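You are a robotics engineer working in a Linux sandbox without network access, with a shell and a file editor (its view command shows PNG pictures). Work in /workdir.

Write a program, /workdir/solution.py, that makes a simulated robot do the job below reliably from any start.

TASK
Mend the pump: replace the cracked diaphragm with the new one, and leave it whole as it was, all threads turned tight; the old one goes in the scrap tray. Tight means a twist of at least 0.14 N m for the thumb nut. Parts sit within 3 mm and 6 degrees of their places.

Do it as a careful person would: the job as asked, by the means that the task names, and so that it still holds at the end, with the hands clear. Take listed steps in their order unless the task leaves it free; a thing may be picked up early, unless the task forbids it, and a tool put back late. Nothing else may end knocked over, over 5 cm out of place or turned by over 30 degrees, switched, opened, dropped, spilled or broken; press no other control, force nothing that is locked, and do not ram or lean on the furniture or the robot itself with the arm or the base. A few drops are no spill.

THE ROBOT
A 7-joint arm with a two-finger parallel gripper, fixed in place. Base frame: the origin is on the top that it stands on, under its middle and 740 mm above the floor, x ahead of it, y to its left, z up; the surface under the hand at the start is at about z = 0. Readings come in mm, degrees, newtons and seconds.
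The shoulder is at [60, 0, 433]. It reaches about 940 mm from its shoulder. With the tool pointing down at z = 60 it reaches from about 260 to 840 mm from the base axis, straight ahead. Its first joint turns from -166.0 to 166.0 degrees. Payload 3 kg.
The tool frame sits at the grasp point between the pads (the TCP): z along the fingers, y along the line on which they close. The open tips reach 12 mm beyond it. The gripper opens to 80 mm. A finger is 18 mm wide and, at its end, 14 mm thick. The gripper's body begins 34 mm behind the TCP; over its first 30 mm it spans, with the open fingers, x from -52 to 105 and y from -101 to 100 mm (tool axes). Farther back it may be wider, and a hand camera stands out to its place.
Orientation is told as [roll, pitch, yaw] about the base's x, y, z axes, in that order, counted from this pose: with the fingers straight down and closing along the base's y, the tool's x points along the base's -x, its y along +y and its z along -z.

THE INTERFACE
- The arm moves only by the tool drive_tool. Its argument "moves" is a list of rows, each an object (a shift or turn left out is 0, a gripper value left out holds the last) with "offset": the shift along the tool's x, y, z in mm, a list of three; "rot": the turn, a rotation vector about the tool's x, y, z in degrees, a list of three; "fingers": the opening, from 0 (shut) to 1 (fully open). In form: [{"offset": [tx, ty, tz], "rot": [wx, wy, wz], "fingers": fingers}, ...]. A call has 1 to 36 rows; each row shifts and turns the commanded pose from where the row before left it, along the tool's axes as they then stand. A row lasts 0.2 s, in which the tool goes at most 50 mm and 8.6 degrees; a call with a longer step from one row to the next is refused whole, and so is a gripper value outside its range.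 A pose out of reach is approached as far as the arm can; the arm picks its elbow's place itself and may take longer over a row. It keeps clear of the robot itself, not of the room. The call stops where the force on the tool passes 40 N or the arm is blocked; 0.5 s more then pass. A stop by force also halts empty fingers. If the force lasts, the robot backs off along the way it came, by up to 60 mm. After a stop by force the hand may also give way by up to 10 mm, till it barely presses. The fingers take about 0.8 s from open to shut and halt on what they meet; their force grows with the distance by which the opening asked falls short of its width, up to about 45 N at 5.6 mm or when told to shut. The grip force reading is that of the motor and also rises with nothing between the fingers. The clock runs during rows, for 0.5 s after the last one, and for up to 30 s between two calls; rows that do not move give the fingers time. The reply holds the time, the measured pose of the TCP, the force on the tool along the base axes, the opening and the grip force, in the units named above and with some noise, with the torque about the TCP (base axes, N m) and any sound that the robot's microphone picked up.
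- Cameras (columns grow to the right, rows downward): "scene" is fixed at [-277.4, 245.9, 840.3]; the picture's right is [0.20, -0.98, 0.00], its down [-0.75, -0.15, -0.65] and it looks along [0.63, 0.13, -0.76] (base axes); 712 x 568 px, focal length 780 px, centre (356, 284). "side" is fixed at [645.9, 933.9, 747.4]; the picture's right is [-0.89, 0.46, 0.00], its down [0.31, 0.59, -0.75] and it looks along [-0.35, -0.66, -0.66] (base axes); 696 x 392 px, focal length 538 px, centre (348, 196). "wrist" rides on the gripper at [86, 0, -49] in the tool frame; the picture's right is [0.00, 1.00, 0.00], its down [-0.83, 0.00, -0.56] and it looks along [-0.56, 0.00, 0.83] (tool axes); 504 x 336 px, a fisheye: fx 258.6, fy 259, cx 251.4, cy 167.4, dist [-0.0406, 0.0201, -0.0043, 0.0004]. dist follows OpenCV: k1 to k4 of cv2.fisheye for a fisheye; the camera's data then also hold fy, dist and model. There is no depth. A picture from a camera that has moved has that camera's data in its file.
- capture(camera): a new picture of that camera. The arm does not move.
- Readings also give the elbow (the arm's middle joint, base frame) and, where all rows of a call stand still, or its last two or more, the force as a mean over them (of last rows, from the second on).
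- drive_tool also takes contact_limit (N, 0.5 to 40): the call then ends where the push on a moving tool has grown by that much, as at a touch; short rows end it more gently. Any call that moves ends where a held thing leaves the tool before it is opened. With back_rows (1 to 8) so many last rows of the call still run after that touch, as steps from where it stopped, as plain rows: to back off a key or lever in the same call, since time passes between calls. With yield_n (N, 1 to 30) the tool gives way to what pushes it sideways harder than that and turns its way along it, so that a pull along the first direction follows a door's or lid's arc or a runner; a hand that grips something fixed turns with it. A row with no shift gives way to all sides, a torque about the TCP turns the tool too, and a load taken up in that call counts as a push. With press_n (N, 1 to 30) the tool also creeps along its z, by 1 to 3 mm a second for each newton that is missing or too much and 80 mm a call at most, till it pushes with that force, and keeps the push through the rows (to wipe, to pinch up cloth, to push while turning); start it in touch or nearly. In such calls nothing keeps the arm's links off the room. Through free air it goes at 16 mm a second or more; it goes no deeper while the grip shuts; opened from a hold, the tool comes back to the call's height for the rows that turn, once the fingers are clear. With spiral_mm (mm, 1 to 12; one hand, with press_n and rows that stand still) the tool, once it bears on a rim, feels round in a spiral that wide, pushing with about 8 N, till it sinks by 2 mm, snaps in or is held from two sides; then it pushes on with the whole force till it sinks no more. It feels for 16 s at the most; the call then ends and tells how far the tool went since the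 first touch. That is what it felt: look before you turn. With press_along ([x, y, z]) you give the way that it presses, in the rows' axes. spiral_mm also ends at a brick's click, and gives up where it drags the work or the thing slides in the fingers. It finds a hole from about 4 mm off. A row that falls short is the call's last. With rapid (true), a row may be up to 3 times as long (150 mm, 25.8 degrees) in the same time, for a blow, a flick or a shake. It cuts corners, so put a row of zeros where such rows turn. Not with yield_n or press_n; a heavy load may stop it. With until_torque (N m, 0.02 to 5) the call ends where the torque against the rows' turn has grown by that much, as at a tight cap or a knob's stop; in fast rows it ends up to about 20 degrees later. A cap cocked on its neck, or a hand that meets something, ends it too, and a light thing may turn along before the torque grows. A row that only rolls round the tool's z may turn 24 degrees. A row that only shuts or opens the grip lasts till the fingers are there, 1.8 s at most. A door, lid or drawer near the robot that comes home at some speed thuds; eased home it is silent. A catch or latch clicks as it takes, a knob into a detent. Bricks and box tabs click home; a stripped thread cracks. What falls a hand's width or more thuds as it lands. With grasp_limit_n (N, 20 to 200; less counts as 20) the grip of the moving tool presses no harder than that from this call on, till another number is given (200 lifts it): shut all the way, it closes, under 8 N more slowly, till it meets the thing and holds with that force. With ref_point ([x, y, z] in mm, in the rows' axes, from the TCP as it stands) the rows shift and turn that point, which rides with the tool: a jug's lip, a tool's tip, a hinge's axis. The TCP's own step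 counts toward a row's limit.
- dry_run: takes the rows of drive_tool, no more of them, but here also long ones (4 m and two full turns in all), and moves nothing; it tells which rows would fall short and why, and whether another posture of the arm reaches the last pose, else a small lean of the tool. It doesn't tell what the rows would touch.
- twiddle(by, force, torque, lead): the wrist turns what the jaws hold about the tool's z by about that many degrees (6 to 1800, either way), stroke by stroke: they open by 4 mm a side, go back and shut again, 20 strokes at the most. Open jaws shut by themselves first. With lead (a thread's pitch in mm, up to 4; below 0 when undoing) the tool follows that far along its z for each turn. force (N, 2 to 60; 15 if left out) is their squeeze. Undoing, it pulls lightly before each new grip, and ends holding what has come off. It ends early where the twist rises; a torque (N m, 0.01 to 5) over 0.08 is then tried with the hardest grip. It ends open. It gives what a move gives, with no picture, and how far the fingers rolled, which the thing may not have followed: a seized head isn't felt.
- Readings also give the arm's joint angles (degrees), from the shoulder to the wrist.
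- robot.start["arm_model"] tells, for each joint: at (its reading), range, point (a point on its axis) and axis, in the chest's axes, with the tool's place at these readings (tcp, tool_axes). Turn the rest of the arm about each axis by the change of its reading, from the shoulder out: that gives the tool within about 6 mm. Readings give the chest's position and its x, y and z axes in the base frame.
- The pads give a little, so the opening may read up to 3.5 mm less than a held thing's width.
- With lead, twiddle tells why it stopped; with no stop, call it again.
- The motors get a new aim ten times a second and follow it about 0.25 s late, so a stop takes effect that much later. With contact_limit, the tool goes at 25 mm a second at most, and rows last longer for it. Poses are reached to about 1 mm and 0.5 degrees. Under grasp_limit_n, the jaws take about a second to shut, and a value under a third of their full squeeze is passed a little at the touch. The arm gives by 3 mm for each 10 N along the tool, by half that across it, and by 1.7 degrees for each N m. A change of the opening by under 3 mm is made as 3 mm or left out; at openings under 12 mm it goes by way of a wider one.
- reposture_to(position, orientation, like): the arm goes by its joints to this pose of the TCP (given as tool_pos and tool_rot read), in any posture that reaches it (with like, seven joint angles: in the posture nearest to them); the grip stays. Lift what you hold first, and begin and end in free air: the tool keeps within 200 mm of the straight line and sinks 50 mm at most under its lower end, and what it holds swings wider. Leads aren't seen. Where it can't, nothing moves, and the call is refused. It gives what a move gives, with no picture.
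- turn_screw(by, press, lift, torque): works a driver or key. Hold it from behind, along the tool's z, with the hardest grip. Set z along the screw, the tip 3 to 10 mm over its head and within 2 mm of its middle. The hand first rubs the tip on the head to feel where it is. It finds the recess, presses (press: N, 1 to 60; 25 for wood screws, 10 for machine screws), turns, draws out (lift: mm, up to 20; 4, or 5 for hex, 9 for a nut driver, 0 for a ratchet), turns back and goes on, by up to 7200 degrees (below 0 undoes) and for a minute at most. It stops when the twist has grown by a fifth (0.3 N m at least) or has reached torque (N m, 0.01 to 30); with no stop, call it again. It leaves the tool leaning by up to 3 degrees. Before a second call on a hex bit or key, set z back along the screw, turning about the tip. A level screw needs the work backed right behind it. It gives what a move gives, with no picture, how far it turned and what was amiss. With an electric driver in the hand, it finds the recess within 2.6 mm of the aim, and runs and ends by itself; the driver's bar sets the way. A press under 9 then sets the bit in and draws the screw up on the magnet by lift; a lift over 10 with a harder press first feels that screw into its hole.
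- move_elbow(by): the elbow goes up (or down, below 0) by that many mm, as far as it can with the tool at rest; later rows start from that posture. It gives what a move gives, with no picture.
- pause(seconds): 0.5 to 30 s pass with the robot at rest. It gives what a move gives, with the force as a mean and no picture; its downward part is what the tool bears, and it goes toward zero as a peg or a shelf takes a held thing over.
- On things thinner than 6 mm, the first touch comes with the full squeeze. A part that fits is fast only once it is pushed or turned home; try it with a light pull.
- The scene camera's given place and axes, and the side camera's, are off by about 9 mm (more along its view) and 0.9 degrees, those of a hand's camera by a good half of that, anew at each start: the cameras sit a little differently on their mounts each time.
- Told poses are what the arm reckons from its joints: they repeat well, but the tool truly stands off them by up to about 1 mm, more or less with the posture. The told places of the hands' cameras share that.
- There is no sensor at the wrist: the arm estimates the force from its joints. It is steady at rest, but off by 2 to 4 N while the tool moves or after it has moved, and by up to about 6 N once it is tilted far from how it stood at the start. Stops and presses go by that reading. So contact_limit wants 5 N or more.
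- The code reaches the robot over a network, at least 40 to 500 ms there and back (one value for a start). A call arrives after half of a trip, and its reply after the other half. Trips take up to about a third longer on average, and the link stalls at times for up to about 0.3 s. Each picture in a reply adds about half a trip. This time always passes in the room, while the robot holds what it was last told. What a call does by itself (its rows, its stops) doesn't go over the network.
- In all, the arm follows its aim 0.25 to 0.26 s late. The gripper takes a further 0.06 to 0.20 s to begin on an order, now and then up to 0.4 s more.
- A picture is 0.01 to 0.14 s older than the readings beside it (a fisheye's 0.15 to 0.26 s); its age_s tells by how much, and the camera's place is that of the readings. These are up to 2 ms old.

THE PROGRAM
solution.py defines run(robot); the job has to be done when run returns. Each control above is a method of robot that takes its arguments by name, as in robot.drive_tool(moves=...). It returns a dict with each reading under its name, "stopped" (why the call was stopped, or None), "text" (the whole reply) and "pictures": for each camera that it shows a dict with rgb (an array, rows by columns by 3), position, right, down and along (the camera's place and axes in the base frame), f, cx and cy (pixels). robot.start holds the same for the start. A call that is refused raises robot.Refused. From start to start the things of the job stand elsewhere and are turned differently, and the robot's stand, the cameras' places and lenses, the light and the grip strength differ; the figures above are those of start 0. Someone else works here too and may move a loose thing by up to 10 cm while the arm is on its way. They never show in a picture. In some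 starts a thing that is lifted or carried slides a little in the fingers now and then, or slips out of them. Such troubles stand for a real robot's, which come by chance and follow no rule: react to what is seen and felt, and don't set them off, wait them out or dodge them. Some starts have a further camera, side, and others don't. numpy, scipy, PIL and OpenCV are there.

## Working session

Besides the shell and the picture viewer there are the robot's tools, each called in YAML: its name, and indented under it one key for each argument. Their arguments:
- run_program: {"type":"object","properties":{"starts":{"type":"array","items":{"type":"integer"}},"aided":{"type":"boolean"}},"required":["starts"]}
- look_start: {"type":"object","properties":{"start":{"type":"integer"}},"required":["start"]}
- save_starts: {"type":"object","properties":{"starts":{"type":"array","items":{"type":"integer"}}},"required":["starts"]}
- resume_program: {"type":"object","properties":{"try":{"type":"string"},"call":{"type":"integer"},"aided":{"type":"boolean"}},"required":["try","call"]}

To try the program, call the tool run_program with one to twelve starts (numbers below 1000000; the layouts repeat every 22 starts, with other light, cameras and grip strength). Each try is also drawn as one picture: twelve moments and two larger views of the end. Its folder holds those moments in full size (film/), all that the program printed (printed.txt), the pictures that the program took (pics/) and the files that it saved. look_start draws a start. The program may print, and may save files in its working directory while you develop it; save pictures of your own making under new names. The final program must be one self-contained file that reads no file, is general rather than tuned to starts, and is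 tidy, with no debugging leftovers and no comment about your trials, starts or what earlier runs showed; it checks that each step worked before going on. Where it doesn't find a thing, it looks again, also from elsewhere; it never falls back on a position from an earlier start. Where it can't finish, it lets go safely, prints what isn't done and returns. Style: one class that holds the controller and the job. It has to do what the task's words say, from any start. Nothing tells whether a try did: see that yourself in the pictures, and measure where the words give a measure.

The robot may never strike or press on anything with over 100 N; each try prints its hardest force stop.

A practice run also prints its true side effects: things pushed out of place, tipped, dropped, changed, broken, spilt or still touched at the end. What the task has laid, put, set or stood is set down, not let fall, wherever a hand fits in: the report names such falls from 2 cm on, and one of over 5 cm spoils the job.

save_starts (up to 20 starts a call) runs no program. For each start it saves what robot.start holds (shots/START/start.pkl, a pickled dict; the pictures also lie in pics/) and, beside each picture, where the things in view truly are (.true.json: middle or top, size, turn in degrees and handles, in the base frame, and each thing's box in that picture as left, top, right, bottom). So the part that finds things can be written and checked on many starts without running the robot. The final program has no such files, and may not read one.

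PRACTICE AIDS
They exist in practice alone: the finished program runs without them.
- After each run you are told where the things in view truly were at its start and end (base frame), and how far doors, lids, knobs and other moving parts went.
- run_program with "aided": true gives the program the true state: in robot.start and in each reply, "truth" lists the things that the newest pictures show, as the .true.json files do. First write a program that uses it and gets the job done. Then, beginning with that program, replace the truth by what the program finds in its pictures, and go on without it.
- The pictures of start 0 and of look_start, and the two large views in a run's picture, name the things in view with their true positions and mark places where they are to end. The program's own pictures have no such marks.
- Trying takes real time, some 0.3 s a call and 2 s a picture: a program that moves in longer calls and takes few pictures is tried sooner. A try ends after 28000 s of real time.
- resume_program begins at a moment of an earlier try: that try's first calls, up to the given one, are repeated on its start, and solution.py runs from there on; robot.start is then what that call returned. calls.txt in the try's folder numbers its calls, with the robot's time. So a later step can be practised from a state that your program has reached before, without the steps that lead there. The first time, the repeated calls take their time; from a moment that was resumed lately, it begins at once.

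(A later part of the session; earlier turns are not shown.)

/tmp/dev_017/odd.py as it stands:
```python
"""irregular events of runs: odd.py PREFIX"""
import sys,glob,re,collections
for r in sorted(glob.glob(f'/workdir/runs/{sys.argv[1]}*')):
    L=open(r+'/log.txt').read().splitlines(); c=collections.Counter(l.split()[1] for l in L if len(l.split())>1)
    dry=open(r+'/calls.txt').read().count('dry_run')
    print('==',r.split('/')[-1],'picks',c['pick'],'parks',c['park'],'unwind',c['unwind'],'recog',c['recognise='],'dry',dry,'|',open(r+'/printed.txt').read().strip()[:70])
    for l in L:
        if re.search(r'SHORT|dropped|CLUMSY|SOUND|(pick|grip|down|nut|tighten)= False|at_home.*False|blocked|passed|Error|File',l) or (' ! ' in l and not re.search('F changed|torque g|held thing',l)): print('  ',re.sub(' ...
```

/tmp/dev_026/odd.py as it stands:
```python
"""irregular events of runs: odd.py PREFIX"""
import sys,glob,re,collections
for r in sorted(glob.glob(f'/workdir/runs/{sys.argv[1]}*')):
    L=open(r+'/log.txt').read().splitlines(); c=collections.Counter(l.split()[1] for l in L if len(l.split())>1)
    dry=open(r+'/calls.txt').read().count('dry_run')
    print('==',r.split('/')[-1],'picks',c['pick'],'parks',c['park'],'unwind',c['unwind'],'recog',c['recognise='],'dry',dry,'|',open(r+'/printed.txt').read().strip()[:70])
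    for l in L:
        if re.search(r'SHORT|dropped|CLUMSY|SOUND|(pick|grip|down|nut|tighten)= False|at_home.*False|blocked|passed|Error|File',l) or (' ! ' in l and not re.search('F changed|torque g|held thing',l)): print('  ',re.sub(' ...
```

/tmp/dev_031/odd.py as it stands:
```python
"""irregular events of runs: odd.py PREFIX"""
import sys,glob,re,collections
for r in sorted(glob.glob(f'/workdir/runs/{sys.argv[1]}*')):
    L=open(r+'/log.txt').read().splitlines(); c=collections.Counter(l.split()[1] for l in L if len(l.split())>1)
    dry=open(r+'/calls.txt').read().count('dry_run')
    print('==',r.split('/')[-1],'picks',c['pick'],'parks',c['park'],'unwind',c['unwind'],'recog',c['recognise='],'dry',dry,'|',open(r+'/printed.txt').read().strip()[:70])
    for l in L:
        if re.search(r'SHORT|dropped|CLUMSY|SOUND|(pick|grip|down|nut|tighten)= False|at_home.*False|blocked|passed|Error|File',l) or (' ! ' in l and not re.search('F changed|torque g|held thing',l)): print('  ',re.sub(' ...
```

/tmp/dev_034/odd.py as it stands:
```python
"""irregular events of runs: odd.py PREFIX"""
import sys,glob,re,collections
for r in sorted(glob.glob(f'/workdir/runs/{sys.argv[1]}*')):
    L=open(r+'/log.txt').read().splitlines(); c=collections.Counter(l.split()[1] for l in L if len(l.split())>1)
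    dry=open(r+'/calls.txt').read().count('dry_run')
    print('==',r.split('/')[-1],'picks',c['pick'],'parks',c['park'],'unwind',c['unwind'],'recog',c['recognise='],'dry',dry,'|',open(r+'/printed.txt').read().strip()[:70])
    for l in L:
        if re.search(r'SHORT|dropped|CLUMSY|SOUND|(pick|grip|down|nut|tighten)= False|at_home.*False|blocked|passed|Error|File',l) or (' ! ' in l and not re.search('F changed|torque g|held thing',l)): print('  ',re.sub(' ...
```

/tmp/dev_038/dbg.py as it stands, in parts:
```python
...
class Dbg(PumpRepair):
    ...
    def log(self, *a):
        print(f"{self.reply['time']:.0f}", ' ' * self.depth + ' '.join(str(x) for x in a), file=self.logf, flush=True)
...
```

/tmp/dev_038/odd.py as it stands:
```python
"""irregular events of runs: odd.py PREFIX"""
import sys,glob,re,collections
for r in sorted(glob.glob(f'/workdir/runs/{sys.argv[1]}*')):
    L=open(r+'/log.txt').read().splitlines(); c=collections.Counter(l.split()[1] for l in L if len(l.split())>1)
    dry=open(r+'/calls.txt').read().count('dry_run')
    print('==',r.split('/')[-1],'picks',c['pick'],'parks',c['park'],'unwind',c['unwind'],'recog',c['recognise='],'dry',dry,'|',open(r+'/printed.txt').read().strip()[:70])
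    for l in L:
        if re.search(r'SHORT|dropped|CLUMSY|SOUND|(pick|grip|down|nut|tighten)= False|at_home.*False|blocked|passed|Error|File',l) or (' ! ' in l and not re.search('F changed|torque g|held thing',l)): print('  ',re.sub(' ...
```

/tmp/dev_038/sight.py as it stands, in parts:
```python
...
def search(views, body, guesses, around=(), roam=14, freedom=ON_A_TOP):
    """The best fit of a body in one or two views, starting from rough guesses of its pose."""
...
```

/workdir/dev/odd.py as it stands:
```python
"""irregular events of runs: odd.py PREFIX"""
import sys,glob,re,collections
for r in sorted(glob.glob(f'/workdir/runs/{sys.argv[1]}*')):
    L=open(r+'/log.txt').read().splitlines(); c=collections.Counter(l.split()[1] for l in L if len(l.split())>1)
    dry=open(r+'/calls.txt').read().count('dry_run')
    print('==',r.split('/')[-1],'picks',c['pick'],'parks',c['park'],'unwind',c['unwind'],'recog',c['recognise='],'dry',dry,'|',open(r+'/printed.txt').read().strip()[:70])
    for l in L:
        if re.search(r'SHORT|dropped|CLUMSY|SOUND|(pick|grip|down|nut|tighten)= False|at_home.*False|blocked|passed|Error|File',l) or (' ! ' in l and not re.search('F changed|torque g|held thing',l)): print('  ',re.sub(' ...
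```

run_program:
  starts: [133,135,136,137,138,141,144,146,150,151,153]
  aided: true

```text
start 133: the program ran to its end; ended at 1040 s after 547 calls; force stops 0; side effects: none; picture: runs/038_start133/film.png
truly, at the start (base frame, mm): new diaphragm middle [337.0, 339.0, 6.0], turned 178.0 degrees; valve plate middle [230.0, 406.0, 100.0], turned 45.0 degrees; pump head middle [230.0, 406.0, 121.0], turned 45.0 degrees; thumb nut middle [209.0, 428.0, 131.0], turned 45.0 degrees; thumb nut middle [227.0, 361.0, 131.0], turned 45.0 degrees; thumb nut middle [276.0, 410.0, 131.0], turned 45.0 degrees; cracked diaphragm middle [230.0, 406.0, 86.0], turned 45.0 degrees; scrap top [414.0, 647.0, 4.0], turned 48.0 degrees; leaflet middle [90.0, 525.0, 133.0], turned 44.0 degrees
truly, at the end (base frame, mm): new diaphragm middle [235.0, 391.0, 86.0], turned 165.0 degrees; valve plate middle [229.0, 407.0, 100.0], turned 45.0 degrees; pump head middle [231.0, 406.0, 120.0], turned 45.0 degrees; thumb nut middle [209.0, 428.0, 130.0], turned -113.0 degrees; thumb nut middle [227.0, 361.0, 130.0], turned -90.0 degrees; thumb nut middle [276.0, 410.0, 130.0], turned -96.0 degrees; cracked diaphragm middle [404.0, 653.0, 10.0], turned 71.0 degrees; scrap top [414.0, 647.0, 4.0], turned 48.0 degrees; leaflet middle [90.0, 525.0, 133.0], turned 44.0 degrees; scrap tray middle [414.0, 647.0, 14.0], turned 48.0 degrees
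The pump is mended.

start 135: the program ran to its end; ended at 1118 s after 706 calls; force stops 0; side effects: none; picture: runs/038_start135/film.png
truly, at the start (base frame, mm): new diaphragm middle [366.0, 209.0, 6.0], turned 28.0 degrees; valve plate middle [477.0, 301.0, 100.0], turned -135.0 degrees; pump head middle [477.0, 301.0, 121.0], turned -135.0 degrees; thumb nut middle [499.0, 279.0, 131.0], turned -135.0 degrees; thumb nut middle [481.0, 346.0, 131.0], turned -135.0 degrees; thumb nut middle [432.0, 297.0, 131.0], turned -135.0 degrees; cracked diaphragm middle [477.0, 301.0, 86.0], turned -135.0 degrees; scrap top [293.0, 60.0, 4.0], turned -132.0 degrees
truly, at the end (base frame, mm): new diaphragm middle [462.0, 305.0, 86.0], turned 105.0 degrees; valve plate middle [478.0, 301.0, 100.0], turned -134.0 degrees; pump head middle [477.0, 301.0, 120.0], turned -135.0 degrees; thumb nut middle [481.0, 346.0, 130.0], turned 172.0 degrees; thumb nut middle [499.0, 279.0, 130.0], turned -132.0 degrees; thumb nut middle [432.0, 297.0, 130.0], turned 91.0 degrees; cracked diaphragm middle [316.0, 67.0, 10.0], turned 151.0 degrees; scrap top [293.0, 60.0, 4.0], turned -132.0 degrees; leaflet middle [749.0, 159.0, 133.0], turned -132.0 degrees; scrap tray middle [293.0, 60.0, 14.0], turned -132.0 degrees
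The pump is mended.

start 136: the program ran to its end; ended at 935 s after 514 calls; force stops 0; side effects: none; picture: runs/038_start136/film.png
truly, at the start (base frame, mm): new diaphragm middle [271.0, 24.0, 6.0], turned 52.0 degrees; valve plate middle [301.0, 265.0, 100.0], turned 45.0 degrees; seal ring middle [308.0, 258.0, 107.0], turned 45.0 degrees; pump head middle [301.0, 265.0, 121.0], turned 45.0 degrees; thumb nut middle [279.0, 286.0, 131.0], turned 45.0 degrees; thumb nut middle [297.0, 220.0, 131.0], turned 45.0 degrees; thumb nut middle [346.0, 269.0, 131.0], turned 45.0 degrees; cracked diaphragm middle [301.0, 265.0, 86.0], turned 45.0 degrees; scrap top [484.0, 506.0, 4.0], turned 48.0 degrees
truly, at the end (base frame, mm): new diaphragm middle [301.0, 265.0, 86.0], turned 45.0 degrees; valve plate middle [301.0, 265.0, 100.0], turned 45.0 degrees; pump head middle [301.0, 264.0, 120.0], turned 45.0 degrees; thumb nut middle [279.0, 286.0, 130.0], turned -124.0 degrees; thumb nut middle [297.0, 220.0, 130.0], turned -94.0 degrees; thumb nut middle [346.0, 269.0, 130.0], turned -102.0 degrees; cracked diaphragm middle [475.0, 509.0, 10.0], turned 65.0 degrees; scrap top [484.0, 506.0, 4.0], turned 48.0 degrees; leaflet middle [175.0, 505.0, 133.0], turned 55.0 degrees; scrap tray middle [484.0, 506.0, 14.0], turned 48.0 degrees
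The pump is mended.

start 137: the program ran to its end; ended at 878 s after 512 calls; force stops 0; side effects: none; picture: runs/038_start137/film.png
truly, at the start (base frame, mm): new diaphragm middle [264.0, 51.0, 6.0], turned 179.0 degrees; valve plate middle [500.0, 25.0, 100.0], turned 0.0 degrees; seal ring middle [500.0, 15.0, 107.0], turned 0.0 degrees; pump head middle [500.0, 25.0, 121.0], turned 0.0 degrees; thumb nut middle [500.0, 55.0, 131.0], turned 0.0 degrees; thumb nut middle [465.0, -5.0, 131.0], turned 0.0 degrees; thumb nut middle [535.0, -5.0, 131.0], turned 0.0 degrees; cracked diaphragm middle [500.0, 25.0, 86.0], turned 0.0 degrees; scrap top [800.0, 65.0, 4.0], turned 3.0 degrees
truly, at the end (base frame, mm): new diaphragm middle [492.0, 10.0, 86.0], turned 120.0 degrees; valve plate middle [501.0, 24.0, 100.0], turned 0.0 degrees; seal ring middle [502.0, 14.0, 106.0], turned 1.0 degrees; pump head middle [500.0, 25.0, 120.0], turned 1.0 degrees; thumb nut middle [500.0, 55.0, 130.0], turned -179.0 degrees; thumb nut middle [465.0, -5.0, 130.0], turned -135.0 degrees; thumb nut middle [535.0, -5.0, 130.0], turned -144.0 degrees; cracked diaphragm middle [798.0, 74.0, 10.0], turned 20.0 degrees; scrap top [800.0, 65.0, 4.0], turned 3.0 degrees; leaflet middle [458.0, 295.0, 133.0], turned -9.0 degrees; scrap tray middle [800.0, 65.0, 14.0], turned 3.0 degrees
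The pump is mended.

start 138: the program ran to its end; ended at 1119 s after 530 calls; force stops 0; side effects: none; picture: runs/038_start138/film.png
truly, at the start (base frame, mm): new diaphragm middle [436.0, 197.0, 6.0], turned -125.0 degrees; valve plate middle [350.0, 125.0, 100.0], turned 0.0 degrees; seal ring middle [350.0, 115.0, 107.0], turned 0.0 degrees; pump head middle [350.0, 125.0, 121.0], turned 0.0 degrees; thumb nut middle [350.0, 155.0, 131.0], turned 0.0 degrees; thumb nut middle [315.0, 95.0, 131.0], turned 0.0 degrees; thumb nut middle [385.0, 95.0, 131.0], turned 0.0 degrees; cracked diaphragm middle [350.0, 125.0, 86.0], turned 0.0 degrees; scrap top [650.0, 165.0, 4.0], turned 3.0 degrees; leaflet middle [363.0, 445.0, 133.0], turned 4.0 degrees
truly, at the end (base frame, mm): new diaphragm middle [358.0, 110.0, 86.0], turned -120.0 degrees; valve plate middle [350.0, 125.0, 100.0], turned 1.0 degrees; seal ring middle [350.0, 115.0, 106.0], turned 1.0 degrees; pump head middle [350.0, 124.0, 120.0], turned 0.0 degrees; thumb nut middle [350.0, 155.0, 130.0], turned -163.0 degrees; thumb nut middle [315.0, 95.0, 130.0], turned -141.0 degrees; thumb nut middle [385.0, 95.0, 130.0], turned -138.0 degrees; cracked diaphragm middle [645.0, 172.0, 10.0], turned 31.0 degrees; scrap top [650.0, 165.0, 4.0], turned 3.0 degrees; leaflet middle [363.0, 445.0, 133.0], turned 4.0 degrees; scrap tray middle [650.0, 165.0, 14.0], turned 3.0 degrees
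The pump is mended.

start 141: the program ran to its end; ended at 910 s after 541 calls; force stops 0; side effects: none; picture: runs/038_start141/film.png
truly, at the start (base frame, mm): new diaphragm middle [263.0, -61.0, 6.0], turned -20.0 degrees; valve plate middle [500.0, 25.0, 100.0], turned 0.0 degrees; seal ring middle [500.0, 15.0, 107.0], turned 0.0 degrees; pump head middle [500.0, 25.0, 121.0], turned 0.0 degrees; thumb nut middle [500.0, 55.0, 131.0], turned 0.0 degrees; thumb nut middle [465.0, -5.0, 131.0], turned 0.0 degrees; thumb nut middle [535.0, -5.0, 131.0], turned 0.0 degrees; cracked diaphragm middle [500.0, 25.0, 86.0], turned 0.0 degrees; scrap top [800.0, 65.0, 4.0], turned 3.0 degrees; leaflet middle [551.0, 316.0, 133.0], turned 4.0 degrees
truly, at the end (base frame, mm): new diaphragm middle [500.0, 25.0, 86.0], turned 0.0 degrees; valve plate middle [500.0, 25.0, 100.0], turned 0.0 degrees; seal ring middle [500.0, 15.0, 106.0], turned 0.0 degrees; pump head middle [499.0, 25.0, 120.0], turned 0.0 degrees; thumb nut middle [500.0, 55.0, 130.0], turned -173.0 degrees; thumb nut middle [465.0, -5.0, 130.0], turned -136.0 degrees; thumb nut middle [535.0, -5.0, 130.0], turned -146.0 degrees; cracked diaphragm middle [797.0, 74.0, 10.0], turned 20.0 degrees; scrap top [800.0, 65.0, 4.0], turned 3.0 degrees; leaflet middle [551.0, 316.0, 133.0], turned 4.0 degrees; scrap tray middle [800.0, 65.0, 14.0], turned 3.0 degrees
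The pump is mended.

start 144: the program ran to its end; ended at 902 s after 540 calls; force stops 0; side effects: none; picture: runs/038_start144/film.png
truly, at the start (base frame, mm): new diaphragm middle [486.0, 484.0, 6.0], turned -9.0 degrees; valve plate middle [406.0, 371.0, 100.0], turned -135.0 degrees; seal ring middle [400.0, 378.0, 107.0], turned -135.0 degrees; pump head middle [406.0, 371.0, 121.0], turned -135.0 degrees; thumb nut middle [428.0, 350.0, 131.0], turned -135.0 degrees; thumb nut middle [410.0, 417.0, 131.0], turned -135.0 degrees; thumb nut middle [361.0, 368.0, 131.0], turned -135.0 degrees; cracked diaphragm middle [406.0, 371.0, 86.0], turned -135.0 degrees; scrap top [223.0, 131.0, 4.0], turned -132.0 degrees; scrap tray middle [223.0, 131.0, 14.0], turned -132.0 degrees
truly, at the end (base frame, mm): new diaphragm middle [391.0, 376.0, 86.0], turned 105.0 degrees; valve plate middle [407.0, 371.0, 100.0], turned -135.0 degrees; seal ring middle [401.0, 378.0, 106.0], turned -135.0 degrees; pump head middle [406.0, 371.0, 120.0], turned -135.0 degrees; thumb nut middle [428.0, 350.0, 130.0], turned 55.0 degrees; thumb nut middle [410.0, 417.0, 130.0], turned 49.0 degrees; thumb nut middle [361.0, 368.0, 130.0], turned 76.0 degrees; cracked diaphragm middle [236.0, 145.0, 10.0], turned 146.0 degrees; scrap top [223.0, 131.0, 4.0], turned -132.0 degrees; leaflet middle [641.0, 293.0, 133.0], turned -151.0 degrees; scrap tray middle [223.0, 131.0, 14.0], turned -132.0 degrees
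The pump is mended.

start 146: the program ran to its end; ended at 1086 s after 515 calls; force stops 0; side effects: none; picture: runs/038_start146/film.png
truly, at the start (base frame, mm): new diaphragm middle [517.0, 205.0, 6.0], turned 17.0 degrees; valve plate middle [477.0, 301.0, 100.0], turned -135.0 degrees; seal ring middle [470.0, 307.0, 107.0], turned -135.0 degrees; pump head middle [477.0, 301.0, 121.0], turned -135.0 degrees; thumb nut middle [499.0, 279.0, 131.0], turned -135.0 degrees; thumb nut middle [481.0, 346.0, 131.0], turned -135.0 degrees; thumb nut middle [432.0, 297.0, 131.0], turned -135.0 degrees; cracked diaphragm middle [477.0, 301.0, 86.0], turned -135.0 degrees; scrap top [293.0, 60.0, 4.0], turned -132.0 degrees; leaflet middle [633.0, 45.0, 133.0], turned -138.0 degrees; scrap tray middle [293.0, 60.0, 14.0], turned -132.0 degrees
truly, at the end (base frame, mm): new diaphragm middle [473.0, 317.0, 86.0], turned -15.0 degrees; valve plate middle [477.0, 302.0, 100.0], turned -135.0 degrees; seal ring middle [470.0, 309.0, 106.0], turned -135.0 degrees; pump head middle [477.0, 301.0, 120.0], turned -135.0 degrees; thumb nut middle [499.0, 279.0, 130.0], turned 45.0 degrees; thumb nut middle [481.0, 346.0, 130.0], turned 84.0 degrees; thumb nut middle [432.0, 297.0, 130.0], turned 78.0 degrees; cracked diaphragm middle [316.0, 68.0, 10.0], turned 151.0 degrees; scrap top [293.0, 60.0, 4.0], turned -132.0 degrees; leaflet middle [633.0, 45.0, 133.0], turned -138.0 degrees; scrap tray middle [293.0, 60.0, 14.0], turned -132.0 degrees
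The pump is mended.

start 150: the program ran to its end; ended at 1000 s after 516 calls; force stops 0; side effects: none; picture: runs/038_start150/film.png
truly, at the start (base frame, mm): new diaphragm middle [362.0, 259.0, 6.0], turned 116.0 degrees; valve plate middle [230.0, 336.0, 100.0], turned 45.0 degrees; seal ring middle [237.0, 329.0, 107.0], turned 45.0 degrees; pump head middle [230.0, 336.0, 121.0], turned 45.0 degrees; thumb nut middle [209.0, 357.0, 131.0], turned 45.0 degrees; thumb nut middle [226.0, 290.0, 131.0], turned 45.0 degrees; thumb nut middle [275.0, 339.0, 131.0], turned 45.0 degrees; cracked diaphragm middle [230.0, 336.0, 86.0], turned 45.0 degrees; scrap top [414.0, 576.0, 4.0], turned 48.0 degrees
truly, at the end (base frame, mm): new diaphragm middle [235.0, 319.0, 86.0], turned 165.0 degrees; valve plate middle [230.0, 336.0, 100.0], turned 45.0 degrees; seal ring middle [237.0, 330.0, 106.0], turned 45.0 degrees; pump head middle [229.0, 336.0, 120.0], turned 45.0 degrees; thumb nut middle [209.0, 357.0, 130.0], turned -110.0 degrees; thumb nut middle [226.0, 290.0, 130.0], turned -92.0 degrees; thumb nut middle [275.0, 339.0, 130.0], turned -102.0 degrees; cracked diaphragm middle [405.0, 581.0, 10.0], turned 73.0 degrees; scrap top [414.0, 576.0, 4.0], turned 48.0 degrees; leaflet middle [62.0, 575.0, 133.0], turned 54.0 degrees; scrap tray middle [414.0, 576.0, 14.0], turned 48.0 degrees
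The pump is mended.

start 151: the program ran to its end; ended at 1036 s after 558 calls; force stops 0; side effects: none; picture: runs/038_start151/film.png
truly, at the start (base frame, mm): new diaphragm middle [301.0, 222.0, 6.0], turned 71.0 degrees; valve plate middle [350.0, 125.0, 100.0], turned 0.0 degrees; seal ring middle [350.0, 115.0, 107.0], turned 0.0 degrees; pump head middle [350.0, 125.0, 121.0], turned 0.0 degrees; thumb nut middle [350.0, 155.0, 131.0], turned 0.0 degrees; thumb nut middle [315.0, 95.0, 131.0], turned 0.0 degrees; thumb nut middle [385.0, 95.0, 131.0], turned 0.0 degrees; cracked diaphragm middle [350.0, 125.0, 86.0], turned 0.0 degrees; scrap top [650.0, 165.0, 4.0], turned 3.0 degrees; leaflet middle [340.0, 441.0, 133.0], turned 5.0 degrees
truly, at the end (base frame, mm): new diaphragm middle [349.0, 124.0, 86.0], turned 0.0 degrees; valve plate middle [349.0, 124.0, 100.0], turned 0.0 degrees; seal ring middle [349.0, 114.0, 106.0], turned 1.0 degrees; pump head middle [350.0, 124.0, 120.0], turned 0.0 degrees; thumb nut middle [350.0, 155.0, 130.0], turned -176.0 degrees; thumb nut middle [315.0, 95.0, 130.0], turned -135.0 degrees; thumb nut middle [385.0, 95.0, 130.0], turned -138.0 degrees; cracked diaphragm middle [646.0, 173.0, 10.0], turned 30.0 degrees; scrap top [650.0, 165.0, 4.0], turned 3.0 degrees; leaflet middle [340.0, 441.0, 133.0], turned 5.0 degrees; scrap tray middle [650.0, 165.0, 14.0], turned 3.0 degrees
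The pump is mended.

start 153: the program ran to its end; ended at 950 s after 513 calls; force stops 0; side effects: none; picture: runs/038_start153/film.png
truly, at the start (base frame, mm): new diaphragm middle [313.0, 432.0, 6.0], turned -94.0 degrees; valve plate middle [230.0, 336.0, 100.0], turned 45.0 degrees; seal ring middle [237.0, 329.0, 107.0], turned 45.0 degrees; pump head middle [230.0, 336.0, 121.0], turned 45.0 degrees; thumb nut middle [209.0, 357.0, 131.0], turned 45.0 degrees; thumb nut middle [226.0, 290.0, 131.0], turned 45.0 degrees; thumb nut middle [275.0, 339.0, 131.0], turned 45.0 degrees; cracked diaphragm middle [230.0, 336.0, 86.0], turned 45.0 degrees; scrap top [414.0, 576.0, 4.0], turned 48.0 degrees
truly, at the end (base frame, mm): new diaphragm middle [234.0, 320.0, 86.0], turned 165.0 degrees; valve plate middle [230.0, 336.0, 100.0], turned 45.0 degrees; seal ring middle [236.0, 329.0, 106.0], turned 45.0 degrees; pump head middle [230.0, 336.0, 120.0], turned 45.0 degrees; thumb nut middle [209.0, 357.0, 130.0], turned -131.0 degrees; thumb nut middle [226.0, 290.0, 130.0], turned -105.0 degrees; thumb nut middle [275.0, 339.0, 130.0], turned -97.0 degrees; cracked diaphragm middle [405.0, 579.0, 10.0], turned 74.0 degrees; scrap top [414.0, 576.0, 4.0], turned 48.0 degrees; leaflet middle [85.0, 644.0, 133.0], turned 41.0 degrees; scrap tray middle [414.0, 576.0, 14.0], turned 48.0 degrees
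The pump is mended.
```

```bash
cd /workdir; python3 dev/odd.py 038; cat > /tmp/t68.py <<'E'
import glob,re,sys,numpy as np
for r in sorted(glob.glob(f'runs/{sys.argv[1]}_*')):
    print(r[-3:],end=' ')
    for l in open(r+'/log.txt'):
        m=re.search(r'FIRM (\w+) (None|\(.*?\)) (None|\(.*?\)) (\S+) (\[.*?\]) (\[.*?\])',l)
        if m:
            t,w=np.array(eval(m[5])),np.array(eval(m[6])); a,b=eval(m[2]),eval(m[3])
            d=(a[0]-b[0])%360 if a and b else 999
            print(f"{m[1][0]} d{d if d<300 or d>900 else d-360:.0f} t{np.ptp(t):.2f} n{(np.abs(np.diff(w))>.05).sum()}",end=' | ' if m[4]!='330.0' else ' || ')
    print()
E
python3 /tmp/t68.py 038
```

```text
== 038_start133 picks 11 parks 6 unwind 0 recog 7 dry 18 | The pump is mended.
   530 SOUND thud
   531 dropped= True 
   531 start_nut= False 
   567 start_nut= False 
== 038_start135 picks 13 parks 8 unwind 2 recog 14 dry 84 | The pump is mended.
   181 SOUND thud
   182 dropped= True 
   304 pick= False w55.6
   602 start_nut= False 
   635 ! [410.4, -73.0, 136.1] -56 w 23.6 q 118 -15 row 4: the arm was blocked (forearm on something outside); t
   636 ! [409.8, -71.4, 133.3] -56 w 23.6 q 118 -14 row 5: the arm was blocked (forearm on something outside); t
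   638 ! [409.3, -71.3, 133.7] -57 w 23.6 q 118 -14 row 5: the arm was blocked (forearm on something outside); t
   638 set_down= False 
   653 start_nut= False 
   778 start_nut= False 
== 038_start136 picks 9 parks 5 unwind 1 recog 6 dry 15 | The pump is mended.
== 038_start137 picks 9 parks 5 unwind 0 recog 6 dry 15 | The pump is mended.
== 038_start138 picks 9 parks 5 unwind 4 recog 10 dry 15 | The pump is mended.
   522 ! [348.5, 115.0, 277.4] 127 w 65.4 q -126 -135 SHORT
   1035 ! [330.3, 100.3, 187.1] 174 w 33.8 q -74 -122 SHORT
   1036 ! [330.6, 101.3, 187.5] 173 w 33.8 q -73 -120 SHORT
== 038_start141 picks 10 parks 6 unwind 1 recog 6 dry 22 | The pump is mended.
== 038_start144 picks 9 parks 5 unwind 1 recog 6 dry 41 | The pump is mended.
== 038_start146 picks 9 parks 5 unwind 1 recog 6 dry 16 | The pump is mended.
== 038_start150 picks 9 parks 5 unwind 1 recog 7 dry 15 | The pump is mended.
== 038_start151 picks 11 parks 6 unwind 4 recog 8 dry 18 | The pump is mended.
   408 pick= False w55.6
   967 ! [325.7, 98.8, 180.8] 173 w 33.8 q -73 -124 SHORT
   968 ! [327.3, 98.3, 180.8] 173 w 33.8 q -73 -123 SHORT
== 038_start153 picks 9 parks 5 unwind 0 recog 6 dry 16 | The pump is mended.
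133 T d171 t0.44 n5 | T d132 t0.53 n7 | T d138 t0.50 n5 || T d1 t0.62 n14 | T d6 t0.49 n14 | T d4 t0.57 n15 || 
135 F d160 t0.50 n4 | T d128 t0.37 n8 | T d133 t0.44 n7 || T d1 t0.54 n14 | T d6 t0.40 n14 | T d3 t0.58 n17 || 
136 F d161 t0.42 n3 | T d134 t0.47 n5 | T d135 t0.75 n6 || T d1 t0.56 n14 | T d5 t0.47 n14 | T d3 t0.51 n14 || 
137 T d179 t0.45 n5 | T d149 t0.55 n6 | T d145 t0.50 n5 || T d1 t0.45 n16 | T d7 t0.52 n16 | T d3 t0.50 n16 || 
138 F d172 t0.35 n4 | T d135 t0.46 n6 | T d133 t0.44 n6 || T d2 t0.52 n18 | T d5 t0.48 n16 | T d3 t0.55 n16 || 
141 F d169 t0.67 n3 | T d138 t0.56 n8 | T d139 t0.52 n7 || T d2 t0.42 n16 | T d5 t0.51 n17 | T d3 t0.42 n16 || 
144 F d178 t0.54 n4 | T d156 t0.52 n5 | T d137 t0.53 n6 || T d1 t0.62 n15 | T d8 t0.68 n17 | T d3 t0.52 n14 || 
146 T d174 t0.56 n5 | T d137 t0.53 n7 | T d145 t0.49 n7 || T d1 t0.46 n15 | T d6 t0.53 n14 | T d4 t0.71 n14 || 
150 F d165 t0.48 n4 | T d128 t0.29 n7 | T d136 t0.38 n10 || T d1 t0.59 n14 | T d6 t0.58 n14 | T d4 t0.43 n15 || 
151 F d172 t0.29 n2 | T d133 t0.54 n5 | T d133 t0.51 n5 || T d1 t0.54 n15 | T d6 t0.69 n14 | T d3 t0.57 n14 || 
153 F d172 t0.63 n3 | T d138 t0.60 n5 | T d139 t0.57 n6 || T d2 t0.57 n14 | T d5 t0.79 n14 | T d3 t0.62 n14 || 
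```

```bash
cd /workdir && awk '($1>=170 && $1<=215) || ($1>=295 && $1<=325) || ($1>=555 && $1<=800)' runs/038_start135/log.txt | cut -c1-170; echo; awk '$1>=395 && $1<=430' runs/038_start151/log.txt | cut -c1-150; grep -n -A14 "start_nut\|thread_on" runs/038_start141/log.txt | grep -B6 -A6 park | cut -c1-150 | head -40
```

```text
177  pull_test= False F -1.9 z 153.5
178  bring thumb  
178   park
178    measure_grip= True #10 (-0.1,-0.7,24.5 y0.0 t0.3v) w23.8
181    ! [449.3, 444.4, 176.9] 117 w 0.0 q -15 -77 row 11: the held thing left the tool; the commanded pose is 
181    SOUND thud
182    dropped= True 
189   recognise= #11#12 thumb 0.85(505.9,479.3,12.3 y-58.8 t90.0) 
194   recognise= #13#14 thumb 0.84(637.8,538.4,12.3 y-7.4 t90.0) 
201   recognise= #15#16 thumb 0.83(637.8,538.2,12.3 y-7.0 t90.0) 
201   locate= thumb #15#16 (637.8,538.2,12.3 y-7.0 t90.0)
201 unscrew thumb 330
301   ! [470.3, 309.0, 141.5] 15 w 44.4 q -26 -1 row 5: the held thing left the tool; the commanded pose is n
304  pick= False w55.6
307  recognise= #23#24 pump 0.86(470.1,308.3,109.0 y-135.0 t0.2) 
307  locate= pump #23#24 (470.1,308.3,109.0 y-135.0 t0.0)
307  pick pump #23#24
307   best_grip= pump (470.1,308.3,122.5 y75.0 t0.0v) 70 
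325  park
325   measure_grip= True #26 (0.1,0.7,13.5 y-150.2 t0.4v) w55.8
585    NO 20 (673.0,381.3,28.7 y32.4 t124.0) would fall short: row 1, 2, 3, 4, 5, 6 (row 1: the arm is stretched; short by 12.0 mm and 14.0 degrees; no clear posture reac
593    set_down (378.1,-63.9,28.7 y-55.7 t124.0) 0
594     measure_grip= True #88 (-18.7,0.9,22.3 y-45.8 t129.6) w23.6
598     ! [378.8, -64.4, 24.2] -57 w 23.6 q 2 6 row 7: F changed by 
602  start_nut= False 
607  recognise= #89#90 thumb 0.90(380.1,-67.6,5.3 y-150.4 t68.0) 
607  locate= thumb #89#90 (380.1,-67.6,5.3 y-25.3 t68.0)
607  pick thumb #89#90
607   best_grip= thumb (369.9,-49.8,18.1 y-60.4 t12.0v) 37 
622  start_nut 90
622   park
622    measure_grip= True #92 (-14.5,0.6,18.0 y-55.7 t129.7) w23.6
633    set_down (406.7,-71.9,22.7 y-55.6 t129.7) 0
635     ! [410.4, -73.0, 136.1] -56 w 23.6 q 118 -15 row 4: the arm was blocked (forearm on something outside); t
636     ! [409.8, -71.4, 133.3] -56 w 23.6 q 118 -14 row 5: the arm was blocked (forearm on something outside); t
638     ! [409.3, -71.3, 133.7] -57 w 23.6 q 118 -14 row 5: the arm was blocked (forearm on something outside); t
638    set_down= False 
644    set_down (669.2,385.3,22.7 y-237.5 t129.7) 0
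646     measure_grip= True #96 (-16.2,0.3,18.2 y-55.8 t129.6) w23.6
649     ! [669.9, 384.5, 25.0] 121 w 23.6 q 132 -67 row 7: F changed by 
653  start_nut= False 
653  unwind
661  locate= thumb #97 (671.5,384.6,0.0 y-171.3 t0.0)
661  pick thumb #97
661   best_grip= thumb (671.5,384.6,26.0 y75.0 t0.0v) 36 
671  start_nut 90
675   measure_grip= True #99 (0.7,-0.3,25.8 y-113.6 t0.6v) w24.4
680   ! [498.1, 279.2, 148.2] -174 w 24.4 q 16 -140 row 8: F changed by 
685   pull_test= True F -8.8 z 147.9
746 screw_on thumb 210
750  recognise= #100#101 thumb 0.85(638.1,537.6,12.3 y-6.2 t90.0) 
750  locate= thumb #100#101 (638.1,537.6,12.3 y-96.2 t90.0)
750  pick thumb #100#101
750   best_grip= thumb (635.6,514.7,16.9 y83.8 t24.0v) 37 
763  start_nut 210
763   park
763    measure_grip= True #103 (-20.0,0.2,14.9 y-267.9 t114.7) w23.6
768    set_down (671.3,381.5,26.0 y-237.7 t126.0) 0
770     measure_grip= True #105 (-19.7,0.1,14.7 y-267.9 t114.6) w23.6
774     ! [671.7, 381.6, 24.8] 121 w 23.6 q -20 -54 row 7: F changed by 
778  start_nut= False 
782  recognise= #106#107 thumb 0.97(672.1,382.5,0.0 y41.6 t0.0) 
782  locate= thumb #106#107 (672.1,382.5,0.0 y31.6 t0.0)
782  pick thumb #106#107
782   best_grip= thumb (672.1,382.5,26.0 y75.0 t0.0v) 36 
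792  start_nut 210
797   measure_grip= True #109 (1.3,-0.7,25.0 y43.3 t0.3v) w24.4

398  locate= new #38 (310.6,219.3,0.0 y71.9 t0.0)
398  pick new #38
398   best_grip= new (310.6,219.3,14.2 y-18.1 t0.0v) 70 
406   ! [311.0, 218.3, 18.0] -18 w 70.5 q 4 51 row 6: F changed by 
408  pick= False w55.6
413  recognise= #40#41 new 0.88(310.7,219.4,0.0 y71.7 t0.0) 
413  locate= new #40#41 (310.7,219.4,0.0 y71.7 t0.0)
413  pick new #40#41
413   best_grip= new (310.7,219.4,15.8 y-198.3 t10.0v) 70 
430  thread_on
430   measure_grip= True #43 (-2.6,-0.2,16.1 y89.9 t9.6v) w55.6
430   park
430    measure_grip= True #44 (-2.6,-0.1,16.2 y89.9 t9.6v) w55.6
72:377  thread_on
73-377   measure_grip= True #39 (-2.9,-0.1,15.0 y-90.0 t10.3v) w55.7
74-377   park
75-377    measure_grip= True #40 (-3.0,-0.1,15.1 y-90.0 t10.3v) w55.7
76-381    set_down (363.0,86.8,15.4 y61.0 t10.3v) 0
77-382     measure_grip= True #42 (-3.2,0.1,15.0 y-90.1 t10.3v) w55.5
78-386     ! [363.8, 86.1, 15.5] 61 w 55.5 q 146 -102 row 7: F changed by 
79-391  locate= new #43 (362.4,87.4,0.0 y-209.2 t0.0)
80-391  pick new #43
```

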